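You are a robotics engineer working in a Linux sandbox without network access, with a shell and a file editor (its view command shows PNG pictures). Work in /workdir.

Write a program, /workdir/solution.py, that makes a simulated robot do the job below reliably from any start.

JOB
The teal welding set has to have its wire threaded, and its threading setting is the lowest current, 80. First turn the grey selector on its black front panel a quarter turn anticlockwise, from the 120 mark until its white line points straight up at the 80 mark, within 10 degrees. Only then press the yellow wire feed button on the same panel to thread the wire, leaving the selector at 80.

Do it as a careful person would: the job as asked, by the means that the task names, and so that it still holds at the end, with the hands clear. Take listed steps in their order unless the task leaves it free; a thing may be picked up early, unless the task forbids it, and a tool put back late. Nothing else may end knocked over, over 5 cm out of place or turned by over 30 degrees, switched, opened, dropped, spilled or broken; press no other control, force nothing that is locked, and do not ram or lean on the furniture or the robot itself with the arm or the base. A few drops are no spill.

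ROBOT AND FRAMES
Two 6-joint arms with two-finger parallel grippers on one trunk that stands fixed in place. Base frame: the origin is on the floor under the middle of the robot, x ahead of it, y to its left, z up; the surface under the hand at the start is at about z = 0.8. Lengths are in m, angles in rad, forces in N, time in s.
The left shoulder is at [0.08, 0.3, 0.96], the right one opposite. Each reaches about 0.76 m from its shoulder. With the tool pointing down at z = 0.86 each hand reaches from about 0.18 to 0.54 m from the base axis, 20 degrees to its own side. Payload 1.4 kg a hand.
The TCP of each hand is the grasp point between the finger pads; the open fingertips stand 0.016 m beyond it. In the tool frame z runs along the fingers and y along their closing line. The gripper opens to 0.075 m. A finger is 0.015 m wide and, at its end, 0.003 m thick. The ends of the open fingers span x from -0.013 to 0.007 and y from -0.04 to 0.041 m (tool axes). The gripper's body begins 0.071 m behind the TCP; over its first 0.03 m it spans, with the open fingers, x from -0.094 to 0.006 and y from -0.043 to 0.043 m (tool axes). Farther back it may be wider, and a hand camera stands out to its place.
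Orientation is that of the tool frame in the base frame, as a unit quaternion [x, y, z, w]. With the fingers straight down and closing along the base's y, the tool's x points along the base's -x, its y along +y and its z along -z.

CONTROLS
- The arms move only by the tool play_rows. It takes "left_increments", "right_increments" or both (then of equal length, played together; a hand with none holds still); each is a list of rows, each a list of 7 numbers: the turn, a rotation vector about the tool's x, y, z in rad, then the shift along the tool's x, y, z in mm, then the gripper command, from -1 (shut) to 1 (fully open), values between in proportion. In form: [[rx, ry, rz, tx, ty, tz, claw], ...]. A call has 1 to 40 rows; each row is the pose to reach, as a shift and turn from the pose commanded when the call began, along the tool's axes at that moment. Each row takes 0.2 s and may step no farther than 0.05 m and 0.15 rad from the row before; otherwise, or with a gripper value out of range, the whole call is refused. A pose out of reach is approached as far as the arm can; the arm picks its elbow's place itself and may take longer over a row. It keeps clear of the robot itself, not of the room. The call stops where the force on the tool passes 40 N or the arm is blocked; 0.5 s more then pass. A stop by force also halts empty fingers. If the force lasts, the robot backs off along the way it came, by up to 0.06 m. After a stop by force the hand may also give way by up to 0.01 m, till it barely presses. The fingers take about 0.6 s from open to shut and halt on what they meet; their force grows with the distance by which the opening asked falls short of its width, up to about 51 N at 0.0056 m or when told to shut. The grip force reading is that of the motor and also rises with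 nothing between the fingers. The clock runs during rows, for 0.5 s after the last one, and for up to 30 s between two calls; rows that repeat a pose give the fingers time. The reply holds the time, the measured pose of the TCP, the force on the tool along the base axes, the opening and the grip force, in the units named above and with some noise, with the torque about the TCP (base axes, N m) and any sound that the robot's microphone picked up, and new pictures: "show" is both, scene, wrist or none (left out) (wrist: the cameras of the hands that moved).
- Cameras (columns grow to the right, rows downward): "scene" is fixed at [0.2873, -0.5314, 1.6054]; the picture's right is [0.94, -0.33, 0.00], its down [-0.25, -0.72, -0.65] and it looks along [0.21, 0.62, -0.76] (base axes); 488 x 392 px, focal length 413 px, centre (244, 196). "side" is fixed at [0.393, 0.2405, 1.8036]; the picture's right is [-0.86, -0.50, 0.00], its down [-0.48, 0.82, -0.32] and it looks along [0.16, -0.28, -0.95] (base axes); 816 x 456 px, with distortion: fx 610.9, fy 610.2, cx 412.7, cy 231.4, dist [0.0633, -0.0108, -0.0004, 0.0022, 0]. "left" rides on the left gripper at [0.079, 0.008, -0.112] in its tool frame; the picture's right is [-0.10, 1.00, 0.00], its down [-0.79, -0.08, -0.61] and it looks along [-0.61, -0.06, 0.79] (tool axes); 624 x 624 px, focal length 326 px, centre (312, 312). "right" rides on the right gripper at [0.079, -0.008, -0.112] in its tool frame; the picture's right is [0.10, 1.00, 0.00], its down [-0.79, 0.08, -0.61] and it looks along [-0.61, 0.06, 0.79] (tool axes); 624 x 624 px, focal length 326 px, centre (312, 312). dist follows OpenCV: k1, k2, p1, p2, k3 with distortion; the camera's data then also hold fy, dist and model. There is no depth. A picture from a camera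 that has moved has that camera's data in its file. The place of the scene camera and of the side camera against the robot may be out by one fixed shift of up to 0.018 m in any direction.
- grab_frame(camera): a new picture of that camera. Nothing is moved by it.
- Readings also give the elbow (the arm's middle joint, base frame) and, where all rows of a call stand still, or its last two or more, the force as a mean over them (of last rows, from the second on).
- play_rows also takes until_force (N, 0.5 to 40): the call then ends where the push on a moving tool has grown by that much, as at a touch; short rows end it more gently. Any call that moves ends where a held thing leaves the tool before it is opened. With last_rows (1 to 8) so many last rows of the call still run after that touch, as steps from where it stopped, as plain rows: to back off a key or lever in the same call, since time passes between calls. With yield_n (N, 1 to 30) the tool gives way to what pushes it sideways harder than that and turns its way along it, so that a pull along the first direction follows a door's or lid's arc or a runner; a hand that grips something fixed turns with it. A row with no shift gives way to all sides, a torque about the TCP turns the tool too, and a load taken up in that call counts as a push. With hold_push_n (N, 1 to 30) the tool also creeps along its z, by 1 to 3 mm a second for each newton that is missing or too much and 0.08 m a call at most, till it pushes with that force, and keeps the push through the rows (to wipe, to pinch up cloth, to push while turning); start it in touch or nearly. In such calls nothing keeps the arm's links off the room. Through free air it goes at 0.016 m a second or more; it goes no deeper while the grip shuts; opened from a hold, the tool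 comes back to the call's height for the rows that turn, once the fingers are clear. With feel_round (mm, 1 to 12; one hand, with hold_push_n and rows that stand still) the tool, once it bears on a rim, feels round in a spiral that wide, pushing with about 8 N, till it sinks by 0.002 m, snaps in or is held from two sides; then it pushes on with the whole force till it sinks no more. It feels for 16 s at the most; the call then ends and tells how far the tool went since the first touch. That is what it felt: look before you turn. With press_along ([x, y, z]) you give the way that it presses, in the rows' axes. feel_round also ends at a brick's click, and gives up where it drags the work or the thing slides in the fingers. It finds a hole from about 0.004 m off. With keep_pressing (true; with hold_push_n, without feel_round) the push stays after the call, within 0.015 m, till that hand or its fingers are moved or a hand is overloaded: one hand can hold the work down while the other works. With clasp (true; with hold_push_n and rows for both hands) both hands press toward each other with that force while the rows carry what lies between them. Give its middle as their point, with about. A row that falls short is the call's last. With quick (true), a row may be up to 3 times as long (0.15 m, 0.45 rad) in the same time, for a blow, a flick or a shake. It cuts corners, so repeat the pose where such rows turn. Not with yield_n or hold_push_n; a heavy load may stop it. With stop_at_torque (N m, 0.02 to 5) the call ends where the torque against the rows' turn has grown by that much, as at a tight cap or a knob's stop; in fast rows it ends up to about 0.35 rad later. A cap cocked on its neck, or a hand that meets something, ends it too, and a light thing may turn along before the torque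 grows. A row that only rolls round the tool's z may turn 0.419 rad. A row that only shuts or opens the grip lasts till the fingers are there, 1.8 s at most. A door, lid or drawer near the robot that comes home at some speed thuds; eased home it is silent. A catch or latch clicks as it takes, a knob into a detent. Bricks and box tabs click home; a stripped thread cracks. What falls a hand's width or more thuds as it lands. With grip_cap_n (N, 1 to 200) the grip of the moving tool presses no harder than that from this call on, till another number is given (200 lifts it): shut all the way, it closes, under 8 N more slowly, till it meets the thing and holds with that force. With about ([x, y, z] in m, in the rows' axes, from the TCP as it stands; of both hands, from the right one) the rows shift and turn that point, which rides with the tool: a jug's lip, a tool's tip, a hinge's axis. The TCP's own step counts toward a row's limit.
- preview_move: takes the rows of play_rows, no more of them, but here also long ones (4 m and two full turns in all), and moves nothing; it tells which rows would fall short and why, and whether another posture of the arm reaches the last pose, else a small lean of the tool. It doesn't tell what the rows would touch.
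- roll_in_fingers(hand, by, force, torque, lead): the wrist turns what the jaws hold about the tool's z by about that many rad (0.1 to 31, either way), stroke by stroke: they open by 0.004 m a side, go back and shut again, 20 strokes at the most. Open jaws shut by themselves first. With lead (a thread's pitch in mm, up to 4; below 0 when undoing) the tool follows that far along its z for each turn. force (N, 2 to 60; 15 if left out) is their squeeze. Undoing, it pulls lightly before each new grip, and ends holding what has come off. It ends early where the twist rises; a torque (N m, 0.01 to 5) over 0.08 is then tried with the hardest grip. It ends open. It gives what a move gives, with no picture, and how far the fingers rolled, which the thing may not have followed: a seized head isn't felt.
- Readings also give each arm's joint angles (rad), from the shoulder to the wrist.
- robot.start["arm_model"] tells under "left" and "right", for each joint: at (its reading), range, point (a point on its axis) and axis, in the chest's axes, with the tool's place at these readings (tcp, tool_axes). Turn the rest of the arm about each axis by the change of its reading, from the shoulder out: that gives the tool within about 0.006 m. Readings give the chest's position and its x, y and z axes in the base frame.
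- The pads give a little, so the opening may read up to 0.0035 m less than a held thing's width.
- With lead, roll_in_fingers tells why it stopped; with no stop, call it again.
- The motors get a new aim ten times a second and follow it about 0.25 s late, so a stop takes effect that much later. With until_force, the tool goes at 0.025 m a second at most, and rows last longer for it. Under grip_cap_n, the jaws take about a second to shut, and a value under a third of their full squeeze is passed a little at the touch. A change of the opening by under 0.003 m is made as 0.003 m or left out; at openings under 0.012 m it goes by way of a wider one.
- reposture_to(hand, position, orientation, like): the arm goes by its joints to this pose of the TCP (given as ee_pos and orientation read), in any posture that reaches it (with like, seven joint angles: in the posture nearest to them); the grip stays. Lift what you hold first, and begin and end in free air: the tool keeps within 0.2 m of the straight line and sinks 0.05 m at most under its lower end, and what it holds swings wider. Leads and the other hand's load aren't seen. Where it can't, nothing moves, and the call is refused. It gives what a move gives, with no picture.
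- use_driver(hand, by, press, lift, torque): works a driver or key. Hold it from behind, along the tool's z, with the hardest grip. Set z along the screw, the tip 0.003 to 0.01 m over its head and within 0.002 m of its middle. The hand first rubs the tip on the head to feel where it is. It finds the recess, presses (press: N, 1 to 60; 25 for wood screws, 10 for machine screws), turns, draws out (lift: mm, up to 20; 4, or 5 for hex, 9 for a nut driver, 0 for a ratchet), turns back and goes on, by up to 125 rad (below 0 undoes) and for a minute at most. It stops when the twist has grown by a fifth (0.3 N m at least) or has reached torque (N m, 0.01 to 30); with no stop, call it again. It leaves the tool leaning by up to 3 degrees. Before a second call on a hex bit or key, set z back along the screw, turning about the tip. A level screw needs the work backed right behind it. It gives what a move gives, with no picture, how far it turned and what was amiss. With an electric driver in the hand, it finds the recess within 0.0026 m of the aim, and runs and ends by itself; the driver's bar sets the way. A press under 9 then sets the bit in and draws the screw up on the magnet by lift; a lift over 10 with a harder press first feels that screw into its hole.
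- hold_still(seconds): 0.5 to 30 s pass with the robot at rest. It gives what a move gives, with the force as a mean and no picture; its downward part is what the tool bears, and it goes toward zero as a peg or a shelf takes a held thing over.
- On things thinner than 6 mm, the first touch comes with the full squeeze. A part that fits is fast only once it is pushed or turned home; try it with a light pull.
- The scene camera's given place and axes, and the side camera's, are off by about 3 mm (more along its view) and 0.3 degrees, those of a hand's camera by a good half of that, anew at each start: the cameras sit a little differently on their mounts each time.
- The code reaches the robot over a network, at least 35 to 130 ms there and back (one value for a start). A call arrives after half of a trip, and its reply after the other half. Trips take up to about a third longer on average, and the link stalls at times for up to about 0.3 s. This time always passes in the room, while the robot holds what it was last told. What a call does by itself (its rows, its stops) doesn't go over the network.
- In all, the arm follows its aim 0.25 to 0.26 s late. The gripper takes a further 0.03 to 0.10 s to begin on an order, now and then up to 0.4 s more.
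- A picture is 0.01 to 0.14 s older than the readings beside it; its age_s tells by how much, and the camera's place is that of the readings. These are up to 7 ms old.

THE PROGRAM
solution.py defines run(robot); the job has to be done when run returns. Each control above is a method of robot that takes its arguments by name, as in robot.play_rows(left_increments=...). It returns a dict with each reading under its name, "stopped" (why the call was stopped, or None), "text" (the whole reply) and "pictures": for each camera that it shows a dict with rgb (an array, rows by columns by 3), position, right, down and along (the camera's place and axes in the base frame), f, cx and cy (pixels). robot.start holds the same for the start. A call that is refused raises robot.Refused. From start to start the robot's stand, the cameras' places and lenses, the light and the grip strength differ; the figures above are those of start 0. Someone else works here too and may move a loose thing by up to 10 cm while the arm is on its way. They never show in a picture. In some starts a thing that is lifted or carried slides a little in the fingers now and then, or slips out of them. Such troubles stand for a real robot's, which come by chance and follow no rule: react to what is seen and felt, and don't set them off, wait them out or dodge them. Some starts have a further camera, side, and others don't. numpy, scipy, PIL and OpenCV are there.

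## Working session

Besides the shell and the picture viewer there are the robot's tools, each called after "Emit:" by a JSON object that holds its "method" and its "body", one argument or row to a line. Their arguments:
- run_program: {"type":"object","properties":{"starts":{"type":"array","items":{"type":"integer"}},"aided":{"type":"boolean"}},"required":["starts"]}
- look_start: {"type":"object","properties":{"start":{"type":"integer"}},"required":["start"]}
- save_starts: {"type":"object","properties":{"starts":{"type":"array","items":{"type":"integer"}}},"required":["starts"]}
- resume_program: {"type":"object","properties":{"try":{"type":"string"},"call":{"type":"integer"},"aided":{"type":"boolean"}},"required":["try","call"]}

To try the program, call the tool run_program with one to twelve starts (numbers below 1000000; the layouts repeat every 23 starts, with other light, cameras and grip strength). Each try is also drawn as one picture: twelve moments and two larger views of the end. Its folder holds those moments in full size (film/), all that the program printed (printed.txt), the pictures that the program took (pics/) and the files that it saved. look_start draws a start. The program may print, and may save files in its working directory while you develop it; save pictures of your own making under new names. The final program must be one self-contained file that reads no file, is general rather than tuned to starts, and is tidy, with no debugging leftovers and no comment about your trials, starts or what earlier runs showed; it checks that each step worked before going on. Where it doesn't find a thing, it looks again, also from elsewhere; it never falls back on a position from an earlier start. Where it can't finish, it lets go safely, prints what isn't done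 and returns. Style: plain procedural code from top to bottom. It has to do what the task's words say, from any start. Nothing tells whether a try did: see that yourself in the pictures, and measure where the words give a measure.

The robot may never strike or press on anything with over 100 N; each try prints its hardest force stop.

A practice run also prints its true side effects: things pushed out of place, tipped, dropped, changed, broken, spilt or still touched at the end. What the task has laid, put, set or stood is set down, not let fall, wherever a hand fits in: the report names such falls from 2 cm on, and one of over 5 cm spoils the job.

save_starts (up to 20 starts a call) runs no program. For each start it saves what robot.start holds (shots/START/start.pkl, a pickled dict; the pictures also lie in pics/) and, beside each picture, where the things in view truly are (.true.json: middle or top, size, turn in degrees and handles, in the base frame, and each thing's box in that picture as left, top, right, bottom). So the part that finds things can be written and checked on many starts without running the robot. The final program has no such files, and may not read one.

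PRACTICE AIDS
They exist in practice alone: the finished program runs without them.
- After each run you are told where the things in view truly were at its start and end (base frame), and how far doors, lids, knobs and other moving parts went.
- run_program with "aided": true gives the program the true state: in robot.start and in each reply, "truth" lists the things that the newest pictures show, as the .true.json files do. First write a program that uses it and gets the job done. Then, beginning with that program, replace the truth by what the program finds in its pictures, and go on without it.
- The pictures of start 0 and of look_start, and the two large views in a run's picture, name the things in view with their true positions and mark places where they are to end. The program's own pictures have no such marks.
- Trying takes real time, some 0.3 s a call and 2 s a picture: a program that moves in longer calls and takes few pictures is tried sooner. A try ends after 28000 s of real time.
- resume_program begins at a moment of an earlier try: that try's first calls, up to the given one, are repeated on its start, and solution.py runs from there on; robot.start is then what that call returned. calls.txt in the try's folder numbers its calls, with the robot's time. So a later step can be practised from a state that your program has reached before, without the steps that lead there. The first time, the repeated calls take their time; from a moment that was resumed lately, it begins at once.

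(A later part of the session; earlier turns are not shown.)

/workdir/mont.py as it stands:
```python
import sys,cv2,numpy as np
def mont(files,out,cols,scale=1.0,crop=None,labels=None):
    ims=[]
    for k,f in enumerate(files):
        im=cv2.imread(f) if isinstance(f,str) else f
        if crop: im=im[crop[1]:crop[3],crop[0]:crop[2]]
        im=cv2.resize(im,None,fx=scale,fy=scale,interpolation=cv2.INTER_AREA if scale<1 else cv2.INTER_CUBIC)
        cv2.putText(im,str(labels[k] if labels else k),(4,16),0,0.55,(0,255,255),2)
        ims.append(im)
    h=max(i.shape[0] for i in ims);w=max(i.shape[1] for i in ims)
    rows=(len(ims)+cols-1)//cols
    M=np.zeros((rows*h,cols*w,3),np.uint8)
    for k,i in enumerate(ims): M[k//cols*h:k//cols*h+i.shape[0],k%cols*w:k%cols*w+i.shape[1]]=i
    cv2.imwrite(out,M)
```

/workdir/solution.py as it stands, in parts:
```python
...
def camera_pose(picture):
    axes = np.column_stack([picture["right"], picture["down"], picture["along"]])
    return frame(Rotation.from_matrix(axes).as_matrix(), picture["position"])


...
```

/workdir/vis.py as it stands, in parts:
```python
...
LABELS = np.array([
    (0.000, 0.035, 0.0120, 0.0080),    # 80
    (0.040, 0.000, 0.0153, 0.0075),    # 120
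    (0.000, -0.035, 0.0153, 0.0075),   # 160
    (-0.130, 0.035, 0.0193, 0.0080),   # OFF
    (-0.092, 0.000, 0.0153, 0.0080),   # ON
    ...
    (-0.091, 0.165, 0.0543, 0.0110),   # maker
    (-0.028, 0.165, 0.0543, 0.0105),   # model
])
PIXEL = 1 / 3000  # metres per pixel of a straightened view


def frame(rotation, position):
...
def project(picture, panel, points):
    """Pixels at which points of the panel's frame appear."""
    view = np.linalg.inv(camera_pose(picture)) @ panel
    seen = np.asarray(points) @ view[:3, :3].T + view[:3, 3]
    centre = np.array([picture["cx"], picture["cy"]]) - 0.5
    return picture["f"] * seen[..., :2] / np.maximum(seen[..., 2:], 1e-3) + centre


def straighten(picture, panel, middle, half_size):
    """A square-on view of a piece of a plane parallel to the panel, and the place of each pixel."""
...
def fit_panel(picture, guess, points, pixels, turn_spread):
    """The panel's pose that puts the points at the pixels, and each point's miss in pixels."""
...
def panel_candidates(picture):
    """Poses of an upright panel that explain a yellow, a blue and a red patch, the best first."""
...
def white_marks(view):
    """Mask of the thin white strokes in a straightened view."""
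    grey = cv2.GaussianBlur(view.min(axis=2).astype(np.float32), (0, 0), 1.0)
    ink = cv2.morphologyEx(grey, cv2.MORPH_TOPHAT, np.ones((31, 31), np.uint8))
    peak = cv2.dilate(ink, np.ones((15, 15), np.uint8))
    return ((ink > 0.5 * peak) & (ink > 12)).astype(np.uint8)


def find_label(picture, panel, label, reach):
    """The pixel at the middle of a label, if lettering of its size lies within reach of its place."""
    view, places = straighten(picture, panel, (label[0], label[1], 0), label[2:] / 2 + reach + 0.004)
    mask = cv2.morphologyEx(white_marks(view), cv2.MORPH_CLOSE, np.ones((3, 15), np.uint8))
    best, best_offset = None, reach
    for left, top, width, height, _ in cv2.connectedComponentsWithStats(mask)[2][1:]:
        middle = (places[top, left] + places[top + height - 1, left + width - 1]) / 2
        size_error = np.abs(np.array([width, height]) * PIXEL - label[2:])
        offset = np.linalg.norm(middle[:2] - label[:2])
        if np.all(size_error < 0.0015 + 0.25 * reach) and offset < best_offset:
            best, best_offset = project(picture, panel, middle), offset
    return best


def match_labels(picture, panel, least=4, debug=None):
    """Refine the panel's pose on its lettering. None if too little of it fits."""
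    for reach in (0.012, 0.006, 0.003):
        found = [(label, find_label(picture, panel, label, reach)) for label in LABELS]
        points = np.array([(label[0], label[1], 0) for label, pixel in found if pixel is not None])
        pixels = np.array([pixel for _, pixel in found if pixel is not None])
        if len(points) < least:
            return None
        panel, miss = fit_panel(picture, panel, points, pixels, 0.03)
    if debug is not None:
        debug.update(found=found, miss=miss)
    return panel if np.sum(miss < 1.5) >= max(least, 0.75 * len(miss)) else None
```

```bash
cd /workdir; sed -e 's/ q \[[^]]*\]//' runs/004_start0/printed.txt | head -68; python3 -c "
from mont import *
import pickle
L=pickle.load(open('runs/004_start0/log.pkl','rb'))
ks=[0,4,5,8,11,12,13,14,16,19,21,23]
mont([L[k]['pictures']['left']['rgb'][...,::-1].copy() for k in ks],'tmp/a.png',4,0.8,labels=ks)
"
```

```text
  play [ -0.7 -75.2  -0.1] [ -54.3 -118.6 -181.2] -> [0.4509, 0.18, 1.0684] F [3.0, -1.0, 2.1] M [0.0, 0.05, -0.04] w 0.045 0.0 None []
look 0 panel [0.7045 0.0877 0.9552] tool in panel [-95.   99.  258.5] [ 0.3 13.3 -2.8] x.xxxxxxxxxx 0.49
dict_keys(['stopped', 'text', 'taken', 'pictures', 'panel'])
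  play [-10.5 -10.5  92.3] [ 75.1 -30.8 118.9] -> [0.5438, 0.1497, 0.9669] F [-3.0, 1.4, 3.0] M [-0.02, 0.04, 0.06] w 0.045 0.0 None []
look 1 panel [0.7119 0.0801 0.9595] tool in panel [-70.6  -2.6 167.8] [ 0.7 -0.4 89.9] x.xx.xxxxxx. 0.5
  play [0.4 0.7 0.1] [-69.5   1.8  93.6] -> [0.6393, 0.08, 0.9671] F [-5.5, 5.2, 0.9] M [-0.01, -0.13, -0.08] w 0.045 0.1 None []
  play [0.7 0.1 0.3] [-0.5 -4.7 -2.3] -> [0.6388, 0.0794, 0.9664] F [-0.3, 0.3, 1.9] M [-0.08, -0.02, -0.07] w 0.045 0.1 None []
look 2 panel [0.7096 0.0755 0.9681] tool in panel [-4.1 -4.6 70.6] [ 0.2 -0.4 89.8] x.x.x..x.x.. 0.83
  play [0.4 0.2 0.2] [-4.1  4.4 15.7] -> [0.6503, 0.0744, 0.966] F [-5.2, 2.0, 1.2] M [-0.05, -0.03, -0.04] w 0.045 0.1 None []
  play [-0.3  0.1 -0.4] [1.  4.3 4.1] -> [0.6539, 0.0734, 0.9698] F [-5.6, 2.8, 1.0] M [0.03, -0.06, -0.05] w 0.045 0.1 None []
  play [-0.4 -0.  -0.2] [1.8 0.3 0.7] -> [0.6549, 0.0751, 0.9704] F [-3.6, 2.0, 1.3] M [0.02, 0.05, -0.01] w 0.045 0.1 None []
look 3 panel [0.7108 0.0789 0.969 ] tool in panel [ 4.  -0.7 55.9] [-0.6  0.1 90.2] x.x....x.x.. 0.4
  play [-0.1 -0.6 -0.2] [ 3.7  0.7 26. ] -> [0.6811, 0.0813, 0.972] F [-3.9, 1.9, 1.5] M [-0.03, -0.05, 0.05] w 0.045 0.1 None []
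  play [ 0.6 -0.6  0.2] [-2.4 -1.7 -0.2] -> [0.6813, 0.08, 0.9702] F [-3.5, 1.4, 1.3] M [-0.02, -0.07, 0.03] w 0.045 0.1 None []
LOOK FAILED
  play [0. 0. 0.] [0 0 0] -> [0.6817, 0.0791, 0.9716] F [-4.4, 2.2, 1.6] M [-0.08, 0.14, -0.35] w 0.012 50.8 None []
look 5 panel [0.7103 0.0775 0.9694] tool in panel [ 0.9  0.9 28.7] [-5.2 -0.7 89.9] x.x....x.x.. 0.8
  play [  0.   0. -15.] [0 0 0] -> [0.6818, 0.0797, 0.9716] F [0.9, -0.7, 0.0] M [0.02, 0.45, -0.63] w 0.0122 50.6 None []
look 6 panel [0.7102 0.0781 0.9704] tool in panel [ 0.9 -0.3 28.5] [-5.2 -1.5 75.6] x.x.x..x.x.. 0.83
  play [  0.   0. -15.] [0 0 0] -> [0.6817, 0.0802, 0.9711] F [-1.3, -0.4, -0.2] M [0.01, 0.05, -0.68] w 0.0122 50.8 None []
look 7 panel [0.7103 0.079  0.9703] tool in panel [-0.9 -0.5 28.7] [-1.4 -0.9 61.3] x.x.x..x.x.. 0.55
  play [  0.   0. -15.] [0 0 0] -> [0.6811, 0.0807, 0.9707] F [1.2, -1.8, 0.6] M [0.11, 0.06, -0.42] w 0.0122 51.3 None []
look 8 panel [0.7104 0.0795 0.9703] tool in panel [-1.5 -0.7 29.3] [-0.4 -0.1 46.7] x.x.x..x.x.. 0.51
  play [  0.   0. -15.] [0 0 0] -> [0.6813, 0.0806, 0.9699] F [-4.7, 2.8, 1.9] M [-0.01, 0.32, -0.56] w 0.0122 51.1 None []
look 9 panel [0.7101 0.0798 0.9694] tool in panel [-1.  -0.4 28.8] [-0.7  0.3 31.6] .xx.x..x.... 0.37
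  play [  0.   0. -15.] [0 0 0] -> [0.6814, 0.0808, 0.9694] F [-1.0, -3.3, 3.1] M [0.09, 0.46, -0.41] w 0.0122 50.5 None []
look 10 panel [0.7103 0.0804 0.9694] tool in panel [-0.6 -1.  28.9] [-0.8  0.2 17. ] .xxxx..xx.x. 0.74
  play [  0.   0. -15.] [0 0 0] -> [0.6814, 0.0808, 0.9688] F [-1.7, -1.3, 0.7] M [0.09, 0.13, -0.31] w 0.0122 51.1 None ['heard: click']
look 11 panel [0.7103 0.0805 0.9691] tool in panel [-0.5 -1.4 28.8] [-0.5  0.3  1.5] .xxxx..xx... 0.68
  play [0. 0. 0.] [0 0 0] -> [0.6818, 0.0773, 0.9684] F [0.5, -0.2, 1.9] M [0.08, 0.02, 0.08] w 0.0451 0.0 None []
look 12 panel [0.7107 0.081  0.9695] tool in panel [ 3.4 -1.9 28.8] [1.  0.5 0.9] ..xxx..xxx.. 0.71
  play [0. 0. 0.] [  0.   0. -60.] -> [0.6238, 0.0807, 0.9557] F [4.4, -2.2, -1.8] M [0.1, 0.03, -0.04] w 0.0451 0.2 None []
look 13 panel [0.7094 0.0784 0.967 ] tool in panel [ -2.5 -14.1  85.2] [1.4 1.9 1.4] .xxxxxxxxx.. 0.87
  play [-2.6 -0.3 88.5] [-13.7  -2.6 -15.2] -> [0.6093, 0.076, 0.9872] F [3.3, -2.1, 0.4] M [0.05, 0.1, -0.03] w 0.0 35.0 None []
look 14 panel [0.7086 0.0773 0.9675] tool in panel [  0.5  15.9 100. ] [-0.9 -1.6 88.1] xxx.x..x.x.. 0.62
  play [13.6 -0.6  2. ] [ 19.2 -64.8  30.8] -> [0.6371, 0.0973, 0.9209] F [-4.0, 1.6, 1.2] M [0.02, -0.09, 0.07] w 0.0 35.2 None []
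  play [ 0.4 -0.6 -0.6] [-0.7  1.9  1.6] -> [0.639, 0.0953, 0.9183] F [-2.8, 1.3, 0.5] M [0.03, -0.05, -0.01] w 0.0 35.1 None []
  play [-0.7  0.2 -0.2] [ 1.4  3.9 -0.9] -> [0.6398, 0.0963, 0.9195] F [-0.2, 0.2, 0.2] M [0.04, 0.04, 0.04] w 0.0 34.9 None []
  play [-0.5  0.1 -0.1] [ 0.3  2.5 -1.4] -> [0.64, 0.0964, 0.9212] F [2.8, -2.5, -1.0] M [-0.01, 0.07, 0.03] w 0.0 34.9 None []
look 15 panel [0.7106 0.077  0.9679] tool in panel [-16.5 -50.3  68.9] [-0.2 11.8 89.7] x.x.x..x.... 0.42
  play [ 0.2 -0.2  0.4] [ 0.4 -0.2 29.9] -> [0.6652, 0.0982, 0.9212] F [-4.6, 2.7, 1.0] M [-0.04, -0.05, 0.11] w 0.0 34.8 None []
  play [ 1.  -0.3  1. ] [-1.4 -6.4  5.3] -> [0.6695, 0.0957, 0.914] F [-4.1, 0.9, 2.1] M [-0.05, -0.07, 0.05] w 0.0 35.2 None []
look 16 panel [0.7112 0.0761 0.9684] tool in panel [-16.1 -56.9  39.9] [-0.4 12.3 90.2] xxx.x..x.... 0.54
  play [0. 0. 0.] [-0.   0.6  2.9] -> [0.673, 0.0967, 0.9156] F [-5.8, 2.9, 1.2] M [-0.07, -0.06, 0.05] w 0.0 34.8 None []
  play [0. 0. 0.] [-0.   0.6  2.9] -> [0.6755, 0.0964, 0.9143] F [-7.3, 3.0, 1.3] M [-0.02, -0.03, 0.08] w 0.0 34.9 None []
look 17 panel [0.7115 0.0759 0.9683] tool in panel [-16.1 -56.6  34.2] [-1.8 11.9 90. ] x.x.x..x.... 0.6
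  play [0. 0. 0.] [-0.   0.6  2.9] -> [0.6784, 0.096, 0.9146] F [-5.0, 2.4, 1.0] M [-0.05, -0.06, 0.02] w 0.0 34.8 None []
  play [0. 0. 0.] [-0.   0.6  2.9] -> [0.6814, 0.0956, 0.9143] F [-4.6, 1.2, 0.6] M [-0.06, -0.08, -0.01] w 0.0 34.8 None []
look 18 panel [0.7114 0.0761 0.9689] tool in panel [-15.3 -56.9  28.1] [-1.8 11.8 89.9] x.x.x..x.... 0.33
  play [0. 0. 0.] [-0.   0.6  2.9] -> [0.6835, 0.0955, 0.9145] F [-3.8, 1.7, 0.2] M [-0.09, -0.05, -0.02] w 0.0 35.0 None ['heard: click']
  play [0. 0. 0.] [-0.   0.6  2.9] -> [0.6844, 0.0954, 0.9144] F [-12.2, 3.7, 3.0] M [-0.09, -0.14, -0.05] w 0.0 35.6 None []
look 19 panel [0.7116 0.0757 0.9688] tool in panel [-15.6 -56.7  25.2] [-2.2 12.  90.2] x.x.x..x.... 0.54
  play [0. 0. 0.] [-0.   0.6  2.9] -> [0.6848, 0.095, 0.9144] F [-15.5, 5.0, 3.1] M [-0.15, -0.12, -0.09] w 0.0 35.4 None []
  play [0. 0. 0.] [-0.   0.6  2.9] -> [0.6849, 0.0947, 0.9145] F [-18.7, 5.7, 3.6] M [-0.16, -0.11, -0.12] w 0.0 35.1 None []
look 20 panel [0.7121 0.0762 0.9687] tool in panel [-14.6 -56.4  25.2] [-3.6 12.4 91.1] x.x.x..x.... 0.65
time_s: 51.0
left_ee_pos: [0.6849, 0.0947, 0.9146]
left_orientation: [0.572, 0.551, 0.453, 0.406]
left_wrist_force: [-17.0, 4.5, 3.9]
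left_mean force: [-17.28, 4.6, 3.26]
left_moment: [-0.12, -0.16, -0.06]
left_grip_width: 0.0
left_grasp_force: 34.8
left_joint angles: [0.501, 0.997, 0.0, 1.34, -0.463, 2.087, -1.491]
left_elbow: [0.272, 0.1841, 1.103]
right_ee_pos: [0.3951, -0.3, 0.8853]
right_orientation: [-0.004, 1.0, -0.004, -0.003]
right_wrist_force: [-0.8, 0.0, 0.0]
```

View /workdir/tmp/a.png

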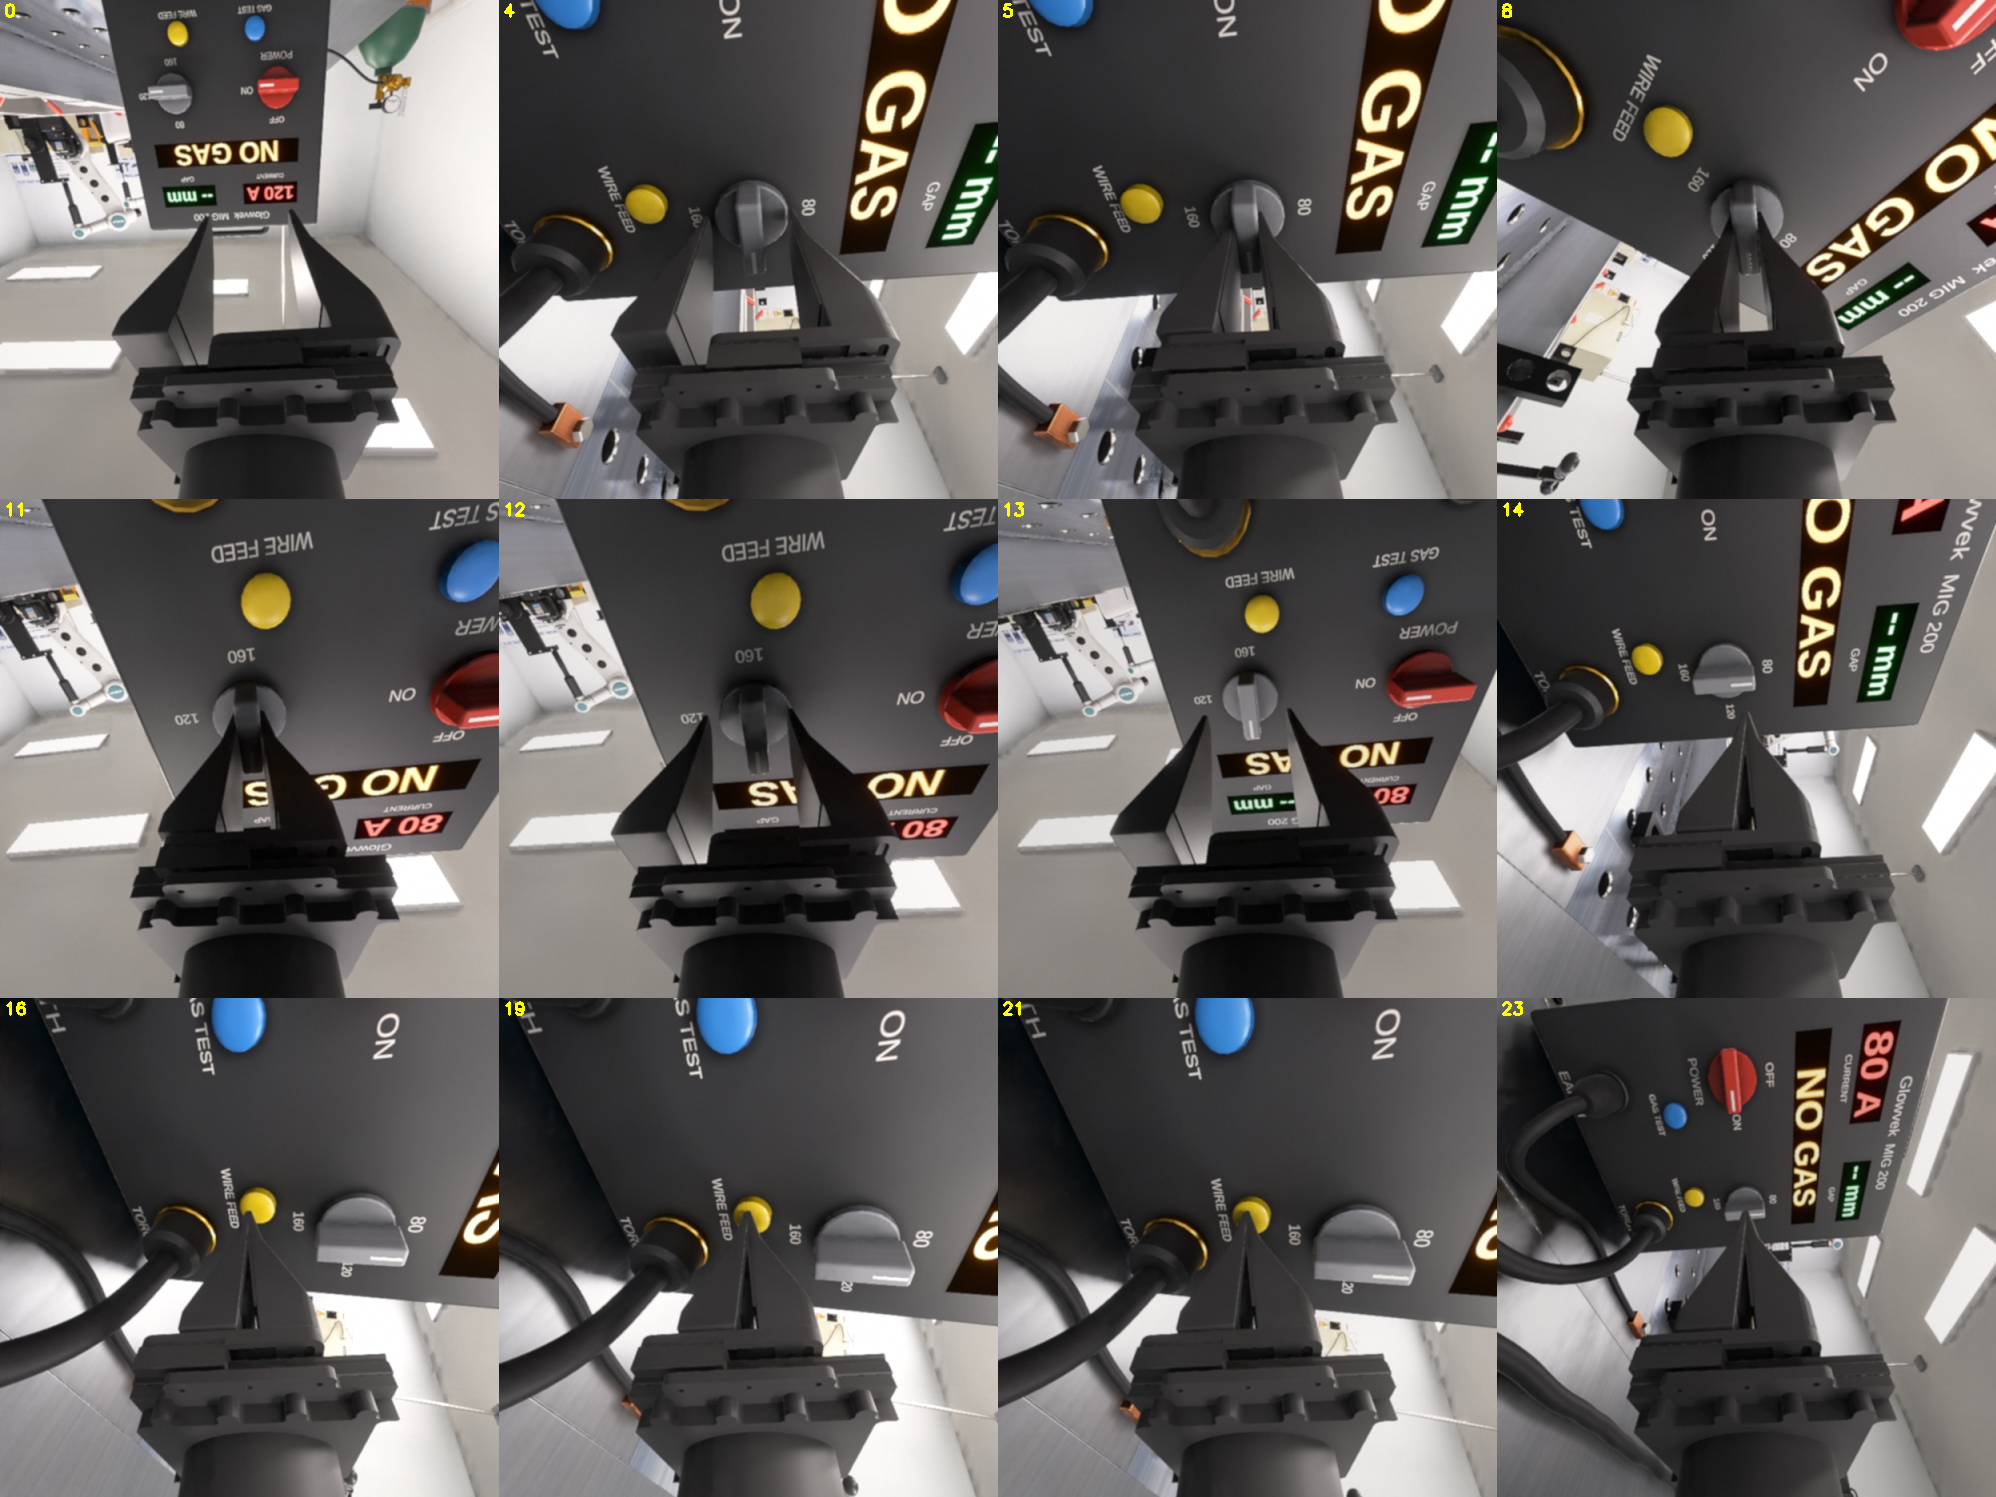

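```bash
cd /workdir; sed -n 13,32p runs/004_start0/printed.txt | grep -o 'M \[.*q \[[^]]*\]'; cat > dev4.py <<'E'
import pickle
from solution import *
L=pickle.load(open('runs/004_start0/log.pkl','rb'))
facing = np.array([[0, 0, -1.0], [-1, 0, 0], [0, 1, 0]])
print(L[0]['text'],L[0]['taken'])
for k,r in enumerate(L):
    if 'panel' in r:
        P=r['panel'];C=np.linalg.inv(P)@camera_pose(r['pictures']['left'])
        print(k,P[:3,3].round(4),np.degrees(Rotation.from_matrix(P[:3,:3]@facing.T).as_rotvec()).round(2),'cam in panel',(C[:3,3]*1000).round(1),'read cam',r['pictures']['left']['position'])
E
python3 dev4.py
```

```text
M [-0.03, -0.05, 0.05] w 0.045 0.1 q [0.525, 0.967, 0.0, 1.395, -0.757, 2.103, -1.595]
M [-0.02, -0.07, 0.03] w 0.045 0.1 q [0.525, 0.969, 0.0, 1.395, -0.75, 2.096, -1.595]
M [-0.08, 0.14, -0.35] w 0.012 50.8 q [0.525, 0.969, 0.0, 1.393, -0.754, 2.094, -1.595]
M [0.02, 0.45, -0.63] w 0.0122 50.6 q [0.524, 0.949, 0.0, 1.391, -0.74, 2.096, -1.351]
M [0.01, 0.05, -0.68] w 0.0122 50.8 q [0.518, 0.925, 0.0, 1.391, -0.714, 2.1, -1.096]
M [0.11, 0.06, -0.42] w 0.0122 51.3 q [0.51, 0.895, 0.0, 1.398, -0.684, 2.1, -0.836]
M [-0.01, 0.32, -0.56] w 0.0122 51.1 q [0.496, 0.867, 0.0, 1.421, -0.677, 2.086, -0.574]
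M [0.09, 0.46, -0.41] w 0.0122 50.5 q [0.478, 0.84, 0.0, 1.447, -0.67, 2.068, -0.314]
M [0.09, 0.13, -0.31] w 0.0122 51.1 q [0.457, 0.817, 0.0, 1.478, -0.679, 2.046, -0.045]
M [0.08, 0.02, 0.08] w 0.0451 0.0 q [0.457, 0.817, 0.0, 1.48, -0.679, 2.023, -0.037]
M [0.1, 0.03, -0.04] w 0.0451 0.2 q [0.503, 0.663, 0.0, 1.798, -0.815, 2.059, -0.031]
taken 
0 [0.7045 0.0877 0.9552] [ 2.75  2.18 -0.54] cam in panel [-99.2  47.  386.6] read cam [0.321  0.1877 1.0216]
1 [0.7119 0.0801 0.9595] [2.67 2.29 0.29] cam in panel [-150.4    3.2  279.9] read cam [0.4317 0.2285 0.9808]
2 [0.7096 0.0755 0.9681] [2.65 2.15 0.3 ] cam in panel [-83.2   1.6 183.6] read cam [0.5258 0.1574 0.9804]
3 [0.7108 0.0789 0.969 ] [ 2.62  2.28 -0.15] cam in panel [-73.5   6.5 170.1] read cam [0.5414 0.1523 0.9856]
5 [0.7103 0.0775 0.9694] [ 2.43  2.6  -5.28] cam in panel [-67.3   6.  148.5] read cam [0.5691 0.1577 0.9851]
6 [0.7102 0.0781 0.9704] [ 2.58  2.94 -5.02] cam in panel [-67.  -16.2 147.7] read cam [0.5684 0.1583 0.965 ]
7 [0.7103 0.079  0.9703] [ 2.39  2.45 -0.68] cam in panel [-71.2 -34.4 142.9] read cam [0.567  0.1531 0.9451]
8 [0.7104 0.0795 0.9703] [2.2  2.08 0.59] cam in panel [-63.1 -50.4 142.6] read cam [0.5655 0.1429 0.9275]
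9 [0.7101 0.0798 0.9694] [2.41 1.78 0.35] cam in panel [-47.5 -64.2 142.8] read cam [0.5651 0.1289 0.9117]
10 [0.7103 0.0804 0.9694] [2.23 2.08 0.37] cam in panel [-29.4 -74.8 142.5] read cam [0.565  0.1116 0.901 ]
11 [0.7103 0.0805 0.9691] [2.32 2.   0.44] cam in panel [ -8.9 -79.9 142.6] read cam [0.5649 0.0914 0.8947]
12 [0.7107 0.081  0.9695] [2.33 1.85 0.71] cam in panel [ -7.3 -80.1 142.6] read cam [0.5654 0.0896 0.8943]
13 [0.7094 0.0784 0.967 ] [2.4  1.83 0.55] cam in panel [-14.5 -90.4 200.7] read cam [0.5058 0.0946 0.8837]
14 [0.7086 0.0773 0.9675] [2.66 2.26 0.01] cam in panel [-76.6  17.1 214.9] read cam [0.4946 0.1528 0.9965]
15 [0.7106 0.077  0.9679] [ 2.76  2.25 -0.47] cam in panel [-94.7 -20.8 178.6] read cam [0.5322 0.1739 0.9587]
16 [0.7112 0.0761 0.9684] [ 2.87  2.24 -1.  ] cam in panel [-93.9 -26.  149.4] read cam [0.5627 0.1736 0.9531]
17 [0.7115 0.0759 0.9683] [ 2.99  2.71 -2.3 ] cam in panel [-91.5 -27.  145.8] read cam [0.5686 0.1744 0.9531]
18 [0.7114 0.0761 0.9689] [ 3.04  2.7  -2.39] cam in panel [-90.7 -27.3 139.7] read cam [0.5746 0.1737 0.9531]
19 [0.7116 0.0757 0.9688] [ 3.    2.83 -2.42] cam in panel [-89.9 -26.3 137.1] read cam [0.5774 0.1724 0.9541]
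20 [0.7121 0.0762 0.9687] [ 2.92  2.79 -2.37] cam in panel [-86.3 -24.3 138.3] read cam [0.5766 0.1691 0.9557]
21 [0.7122 0.0761 0.9688] [ 2.9   2.72 -2.29] cam in panel [-86.4 -24.  138.4] read cam [0.5765 0.169  0.9558]
22 [0.71   0.0735 0.9674] [ 2.69  1.96 -0.37] cam in panel [-101.1  -32.2  178.4] read cam [0.5314 0.177  0.9462]
23 [0.7106 0.0785 0.9591] [2.61 2.18 0.22] cam in panel [-155.1   12.2  292.4] read cam [0.4184 0.2315 0.9895]
```

```bash
cd /workdir; cat > dev5.py <<'E'
import pickle
from vis import *
from mont import mont
L=pickle.load(open('runs/004_start0/log.pkl','rb'))
ims=[]
for k in (3,4,5,18):
    p=L[k]['pictures']['left'];P=L[2 if k<10 else 15]['panel']
    v,pl=straighten(p,P,(-0.04,0.015,0),(0.085,0.115))
    m=cv2.morphologyEx(white_marks(v), cv2.MORPH_CLOSE, np.ones((3, 15), np.uint8))
    v=v[...,::-1].copy();v[...,2]=np.where(m,255,v[...,2])
    for l in LABELS:
        a=((l[:2]-l[2:]/2-pl[0,0,:2])/PIXEL).astype(int);b=((l[:2]+l[2:]/2-pl[0,0,:2])/PIXEL).astype(int)
        cv2.rectangle(v,tuple(map(int,a)),tuple(map(int,b)),(0,255,0),1)
    ims.append(v[::-1].copy())
mont(ims,'tmp/a.png',4,0.95)
E
python3 dev5.py
```

```text
(no output)
```

View /workdir/tmp/a.png

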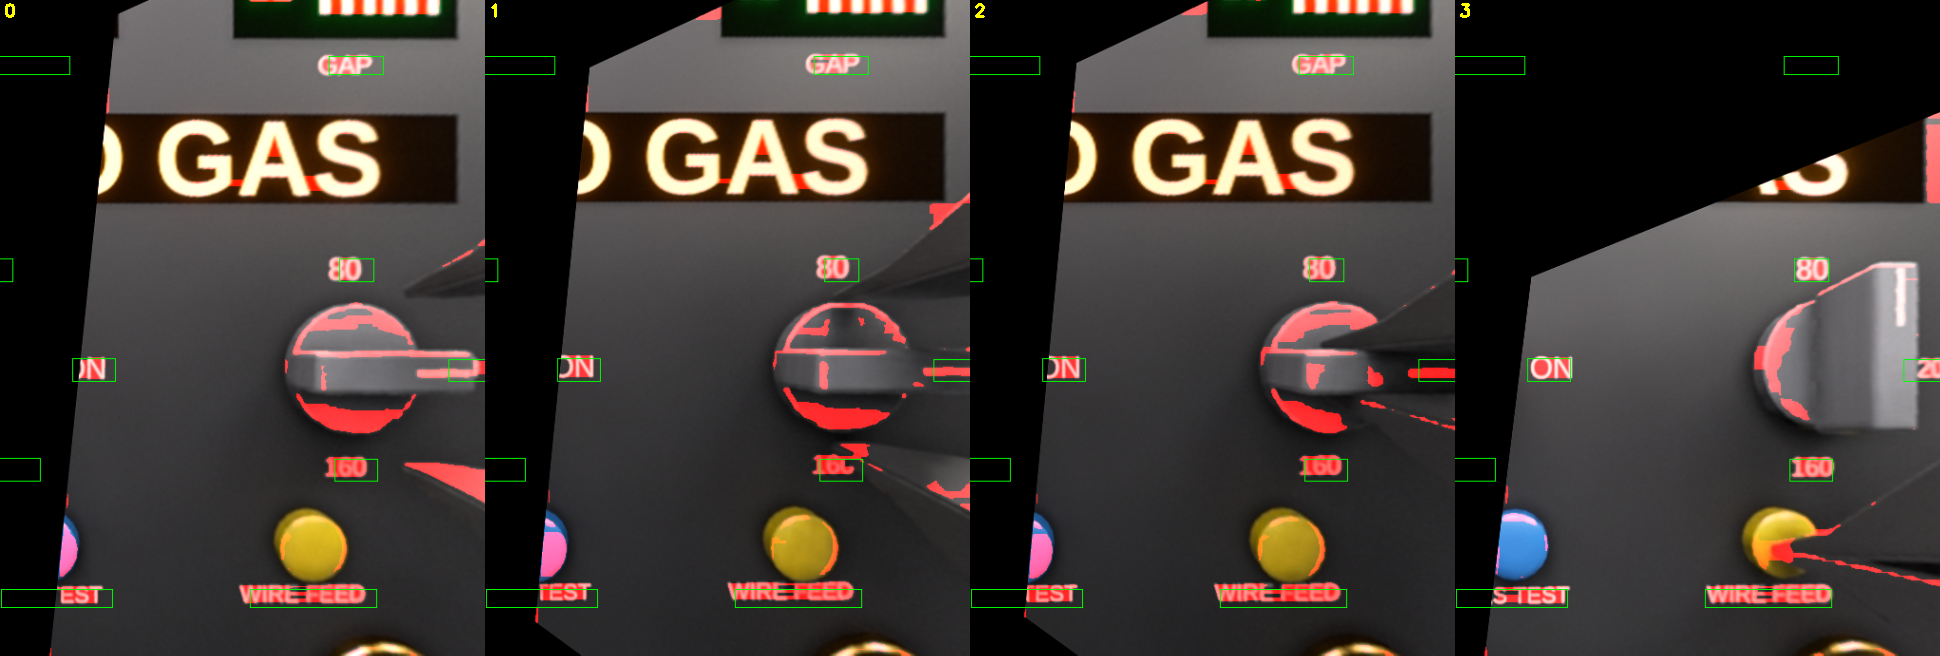

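```bash
cd /workdir; python3 - <<'E'
s=open('vis.py').read()
s=s.replace('''    (-0.028, 0.165, 0.0543, 0.0105),   # model
''','''    (-0.028, 0.165, 0.0543, 0.0105),   # model
    (-0.1045, 0.074, 0.0537, 0.027),   # NO
    (-0.0268, 0.074, 0.0800, 0.027),   # GAS
    (0.0125, 0.132, 0.0440, 0.015),   # mm
''')
s=s.replace('''    best, best_offset = None, reach
    for left, top, width, height, _ in cv2.connectedComponentsWithStats(mask)[2][1:]:
        middle = (places[top, left] + places[top + height - 1, left + width - 1]) / 2
''','''    best, best_offset = None, reach
    for left, top, width, height, _ in cv2.connectedComponentsWithStats(mask)[2][1:]:
        corners = places[[top, top + height - 1]][:, [left, left + width - 1]].reshape(4, 3)
        outline = project(picture, panel, corners)
        if outline.min() < 3 or np.any(outline > np.subtract(picture["rgb"].shape[1::-1], 4)):
            continue
        middle = corners.mean(axis=0)
''')
s=s.replace("best, best_offset = project(picture, panel, middle), offset","best, best_offset = project(picture, panel, middle), offset; SIZES[tuple(label)] = np.array([width, height]) * PIXEL")
s=s.replace("PIXEL = 1","SIZES = {}\nPIXEL = 1")
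s=s.replace('''def match_labels(picture, panel, least=4, debug=None):
    """Refine the panel's pose on its lettering. None if too little of it fits."""
''','''def match_labels(picture, guess, spread=0.03, least=4, debug=None):
    """Refine the panel's pose on its lettering. None if too little of it fits."""
    panel = guess
''')
s=s.replace("panel, miss = fit_panel(picture, panel, points, pixels, 0.03)","panel, miss = fit_panel(picture, guess, points, pixels, spread)")
open('vis.py','w').write(s)
E
cat > dev6.py <<'E'
import pickle
import vis
from vis import *
from mont import mont
log=pickle.load(open('runs/003_start0/log.pkl','rb'))
L=pickle.load(open('runs/004_start0/log.pkl','rb'))
facing = np.array([[0, 0, -1.0], [-1, 0, 0], [0, 1, 0]])
views=[]
base=L[2]['panel']
for k,r in enumerate(log[:10]+L):
    p=r['pictures']['left']
    g=r.get('panel',base).copy(); g[:3,:3]=base[:3,:3]
    for g in panel_candidates(p)+[g]:
        d={};out=match_labels(p,g,0.1,debug=d)
        if out is not None: break
    if out is None: print(k,'fail');continue
    print(k,out[:3,3].round(4),np.degrees(Rotation.from_matrix(out[:3,:3]@facing.T).as_rotvec()).round(2),''.join('.' if px is None else 'x' for _,px in d['found']),d['miss'].max().round(2))
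    views.append((k,p,out,d['found']))
pickle.dump(views,open('tmp/views.pkl','wb'))
V={k:(p,P) for k,p,P,_ in views}
ims=[];lab=[]
for w in (0.028,0.031,0.034):
  for k in (2,3,4,7,8,23,24,26):
    v,pl=straighten(*V[k],(0,0,w),(0.035,0.035));v=v[::-1,:,::-1].copy()
    v[105,::2]=(0,255,0);v[::2,105]=(0,255,0)
    for r in (5,22): cv2.circle(v,(105,105),r*3,(0,0,255),1)
    ims.append(v);lab.append(f'{k} {w}')
for w in (0.010,0.012,0.014):
  for k in (2,3,4,7,6,23,24,25):
    v,pl=straighten(*V[k],(-.015,-.06,w),(0.0175,0.0175));v=cv2.resize(v[::-1,:,::-1],None,fx=2,fy=2)
    cv2.circle(v,(105,105),66,(0,0,255),1)
    ims.append(v);lab.append(f'{k} {w}')
mont(ims,'tmp/a.png',8,1.1,labels=lab)
E
python3 dev6.py
```

```text
0 [0.7109 0.0827 0.9521] [2.88 2.69 0.43] x.xx.xxxxxxxxxx 0.41
1 [0.7116 0.0838 0.952 ] [2.84 2.77 0.35] ..xx.xxxx.x.xxx 0.61
2 [0.7119 0.0809 0.9577] [2.66 2.38 0.33] x.xx.xxxx.xxxx. 0.32
3 [0.7095 0.0773 0.9657] [2.62 2.33 0.51] x.x.x..x.x...xx 0.67
4 [0.7108 0.079  0.9676] [2.61 2.2  0.89] x.x.x..x.x....x 0.81
5 [0.7112 0.079  0.9676] [2.5  2.12 0.13] x.x....x.x....x 0.47
6 [0.7107 0.0814 0.9676] [2.38 1.9  0.81] xxxxxxxxxx..x.x 0.7
7 [0.71   0.0822 0.967 ] [2.34 1.95 0.76] xxxxxx.xx.x.x.. 0.87
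8 [0.7039 0.0861 0.9674] [ 2.56  2.19 -0.12] xx.xx...xx..xxx 0.52
9 [0.7072 0.0854 0.9663] [2.49 1.82 0.7 ] x..x....xx..xxx 0.51
10 [0.7049 0.0877 0.9552] [ 2.77  2.3  -0.23] x.xxxxxxxxxxxxx 0.55
11 [0.7119 0.0801 0.9594] [2.69 2.35 0.41] x.xx.xxxxxx..xx 0.61
12 [0.7097 0.0755 0.9681] [2.62 2.18 0.43] x.x.x..x.x....x 0.83
13 [0.7107 0.079  0.9691] [2.6  2.27 0.21] x.x....x.x....x 0.46
14 [0.7111 0.0777 0.9695] [2.46 1.93 0.56] x.x....x.x....x 0.4
15 [0.7107 0.0773 0.9694] [ 2.5   2.25 -0.43] x.x....x.x....x 0.55
16 [0.7108 0.0779 0.9701] [ 2.34  2.3  -1.35] x.x....x.x....x 0.61
17 [0.7106 0.0789 0.9702] [2.33 2.17 0.22] x.x.x..x.x....x 0.9
18 [0.7102 0.0796 0.9703] [2.22 2.14 0.22] x.x.x..x.x..... 0.54
19 [0.7101 0.0797 0.9693] [2.34 0.75 0.66] .xx.x..x....... 0.4
20 [0.7103 0.0804 0.9694] [2.22 2.14 0.46] .xx.x..xx.x.x.. 0.75
21 [0.7103 0.0805 0.9691] [2.32 1.96 0.42] .xxxx..xx...x.. 0.81
22 [0.7104 0.0809 0.9694] [2.32 1.95 0.73] ..xxx..xxx..x.. 0.61
23 [0.7097 0.0785 0.9672] [2.33 1.86 0.72] .xxxxxxxxx..x.x 0.83
24 [0.7086 0.0773 0.9675] [ 2.67  2.48 -0.02] xxx.x..x.x....x 0.48
25 [0.7107 0.077  0.9679] [ 2.82  2.34 -0.94] x.x.x..x....... 0.31
26 [0.7115 0.076  0.9684] [ 2.95  2.42 -1.1 ] xxx.x..x....... 0.57
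27 [0.7114 0.0761 0.9683] [ 2.92  2.58 -1.36] x.x.x..x....... 0.53
28 [0.7113 0.0762 0.9689] [ 2.88  2.44 -1.48] x.x.x..x....... 0.55
29 [0.7117 0.0757 0.9688] [ 2.83  2.28 -1.21] x.x.x..x....... 0.54
30 [0.7123 0.0761 0.9686] [ 2.75  2.43 -0.9 ] x.x.x..x....... 0.68
31 [0.7122 0.0763 0.9687] [ 2.69  2.19 -1.03] x.x.x..x....... 0.66
32 [0.7102 0.0734 0.9675] [ 2.83  2.44 -1.46] x.x.x..x....... 0.25
33 [0.7106 0.0785 0.9591] [2.68 2.4  0.3 ] x.xx.xxxxxx.xxx 0.49
```

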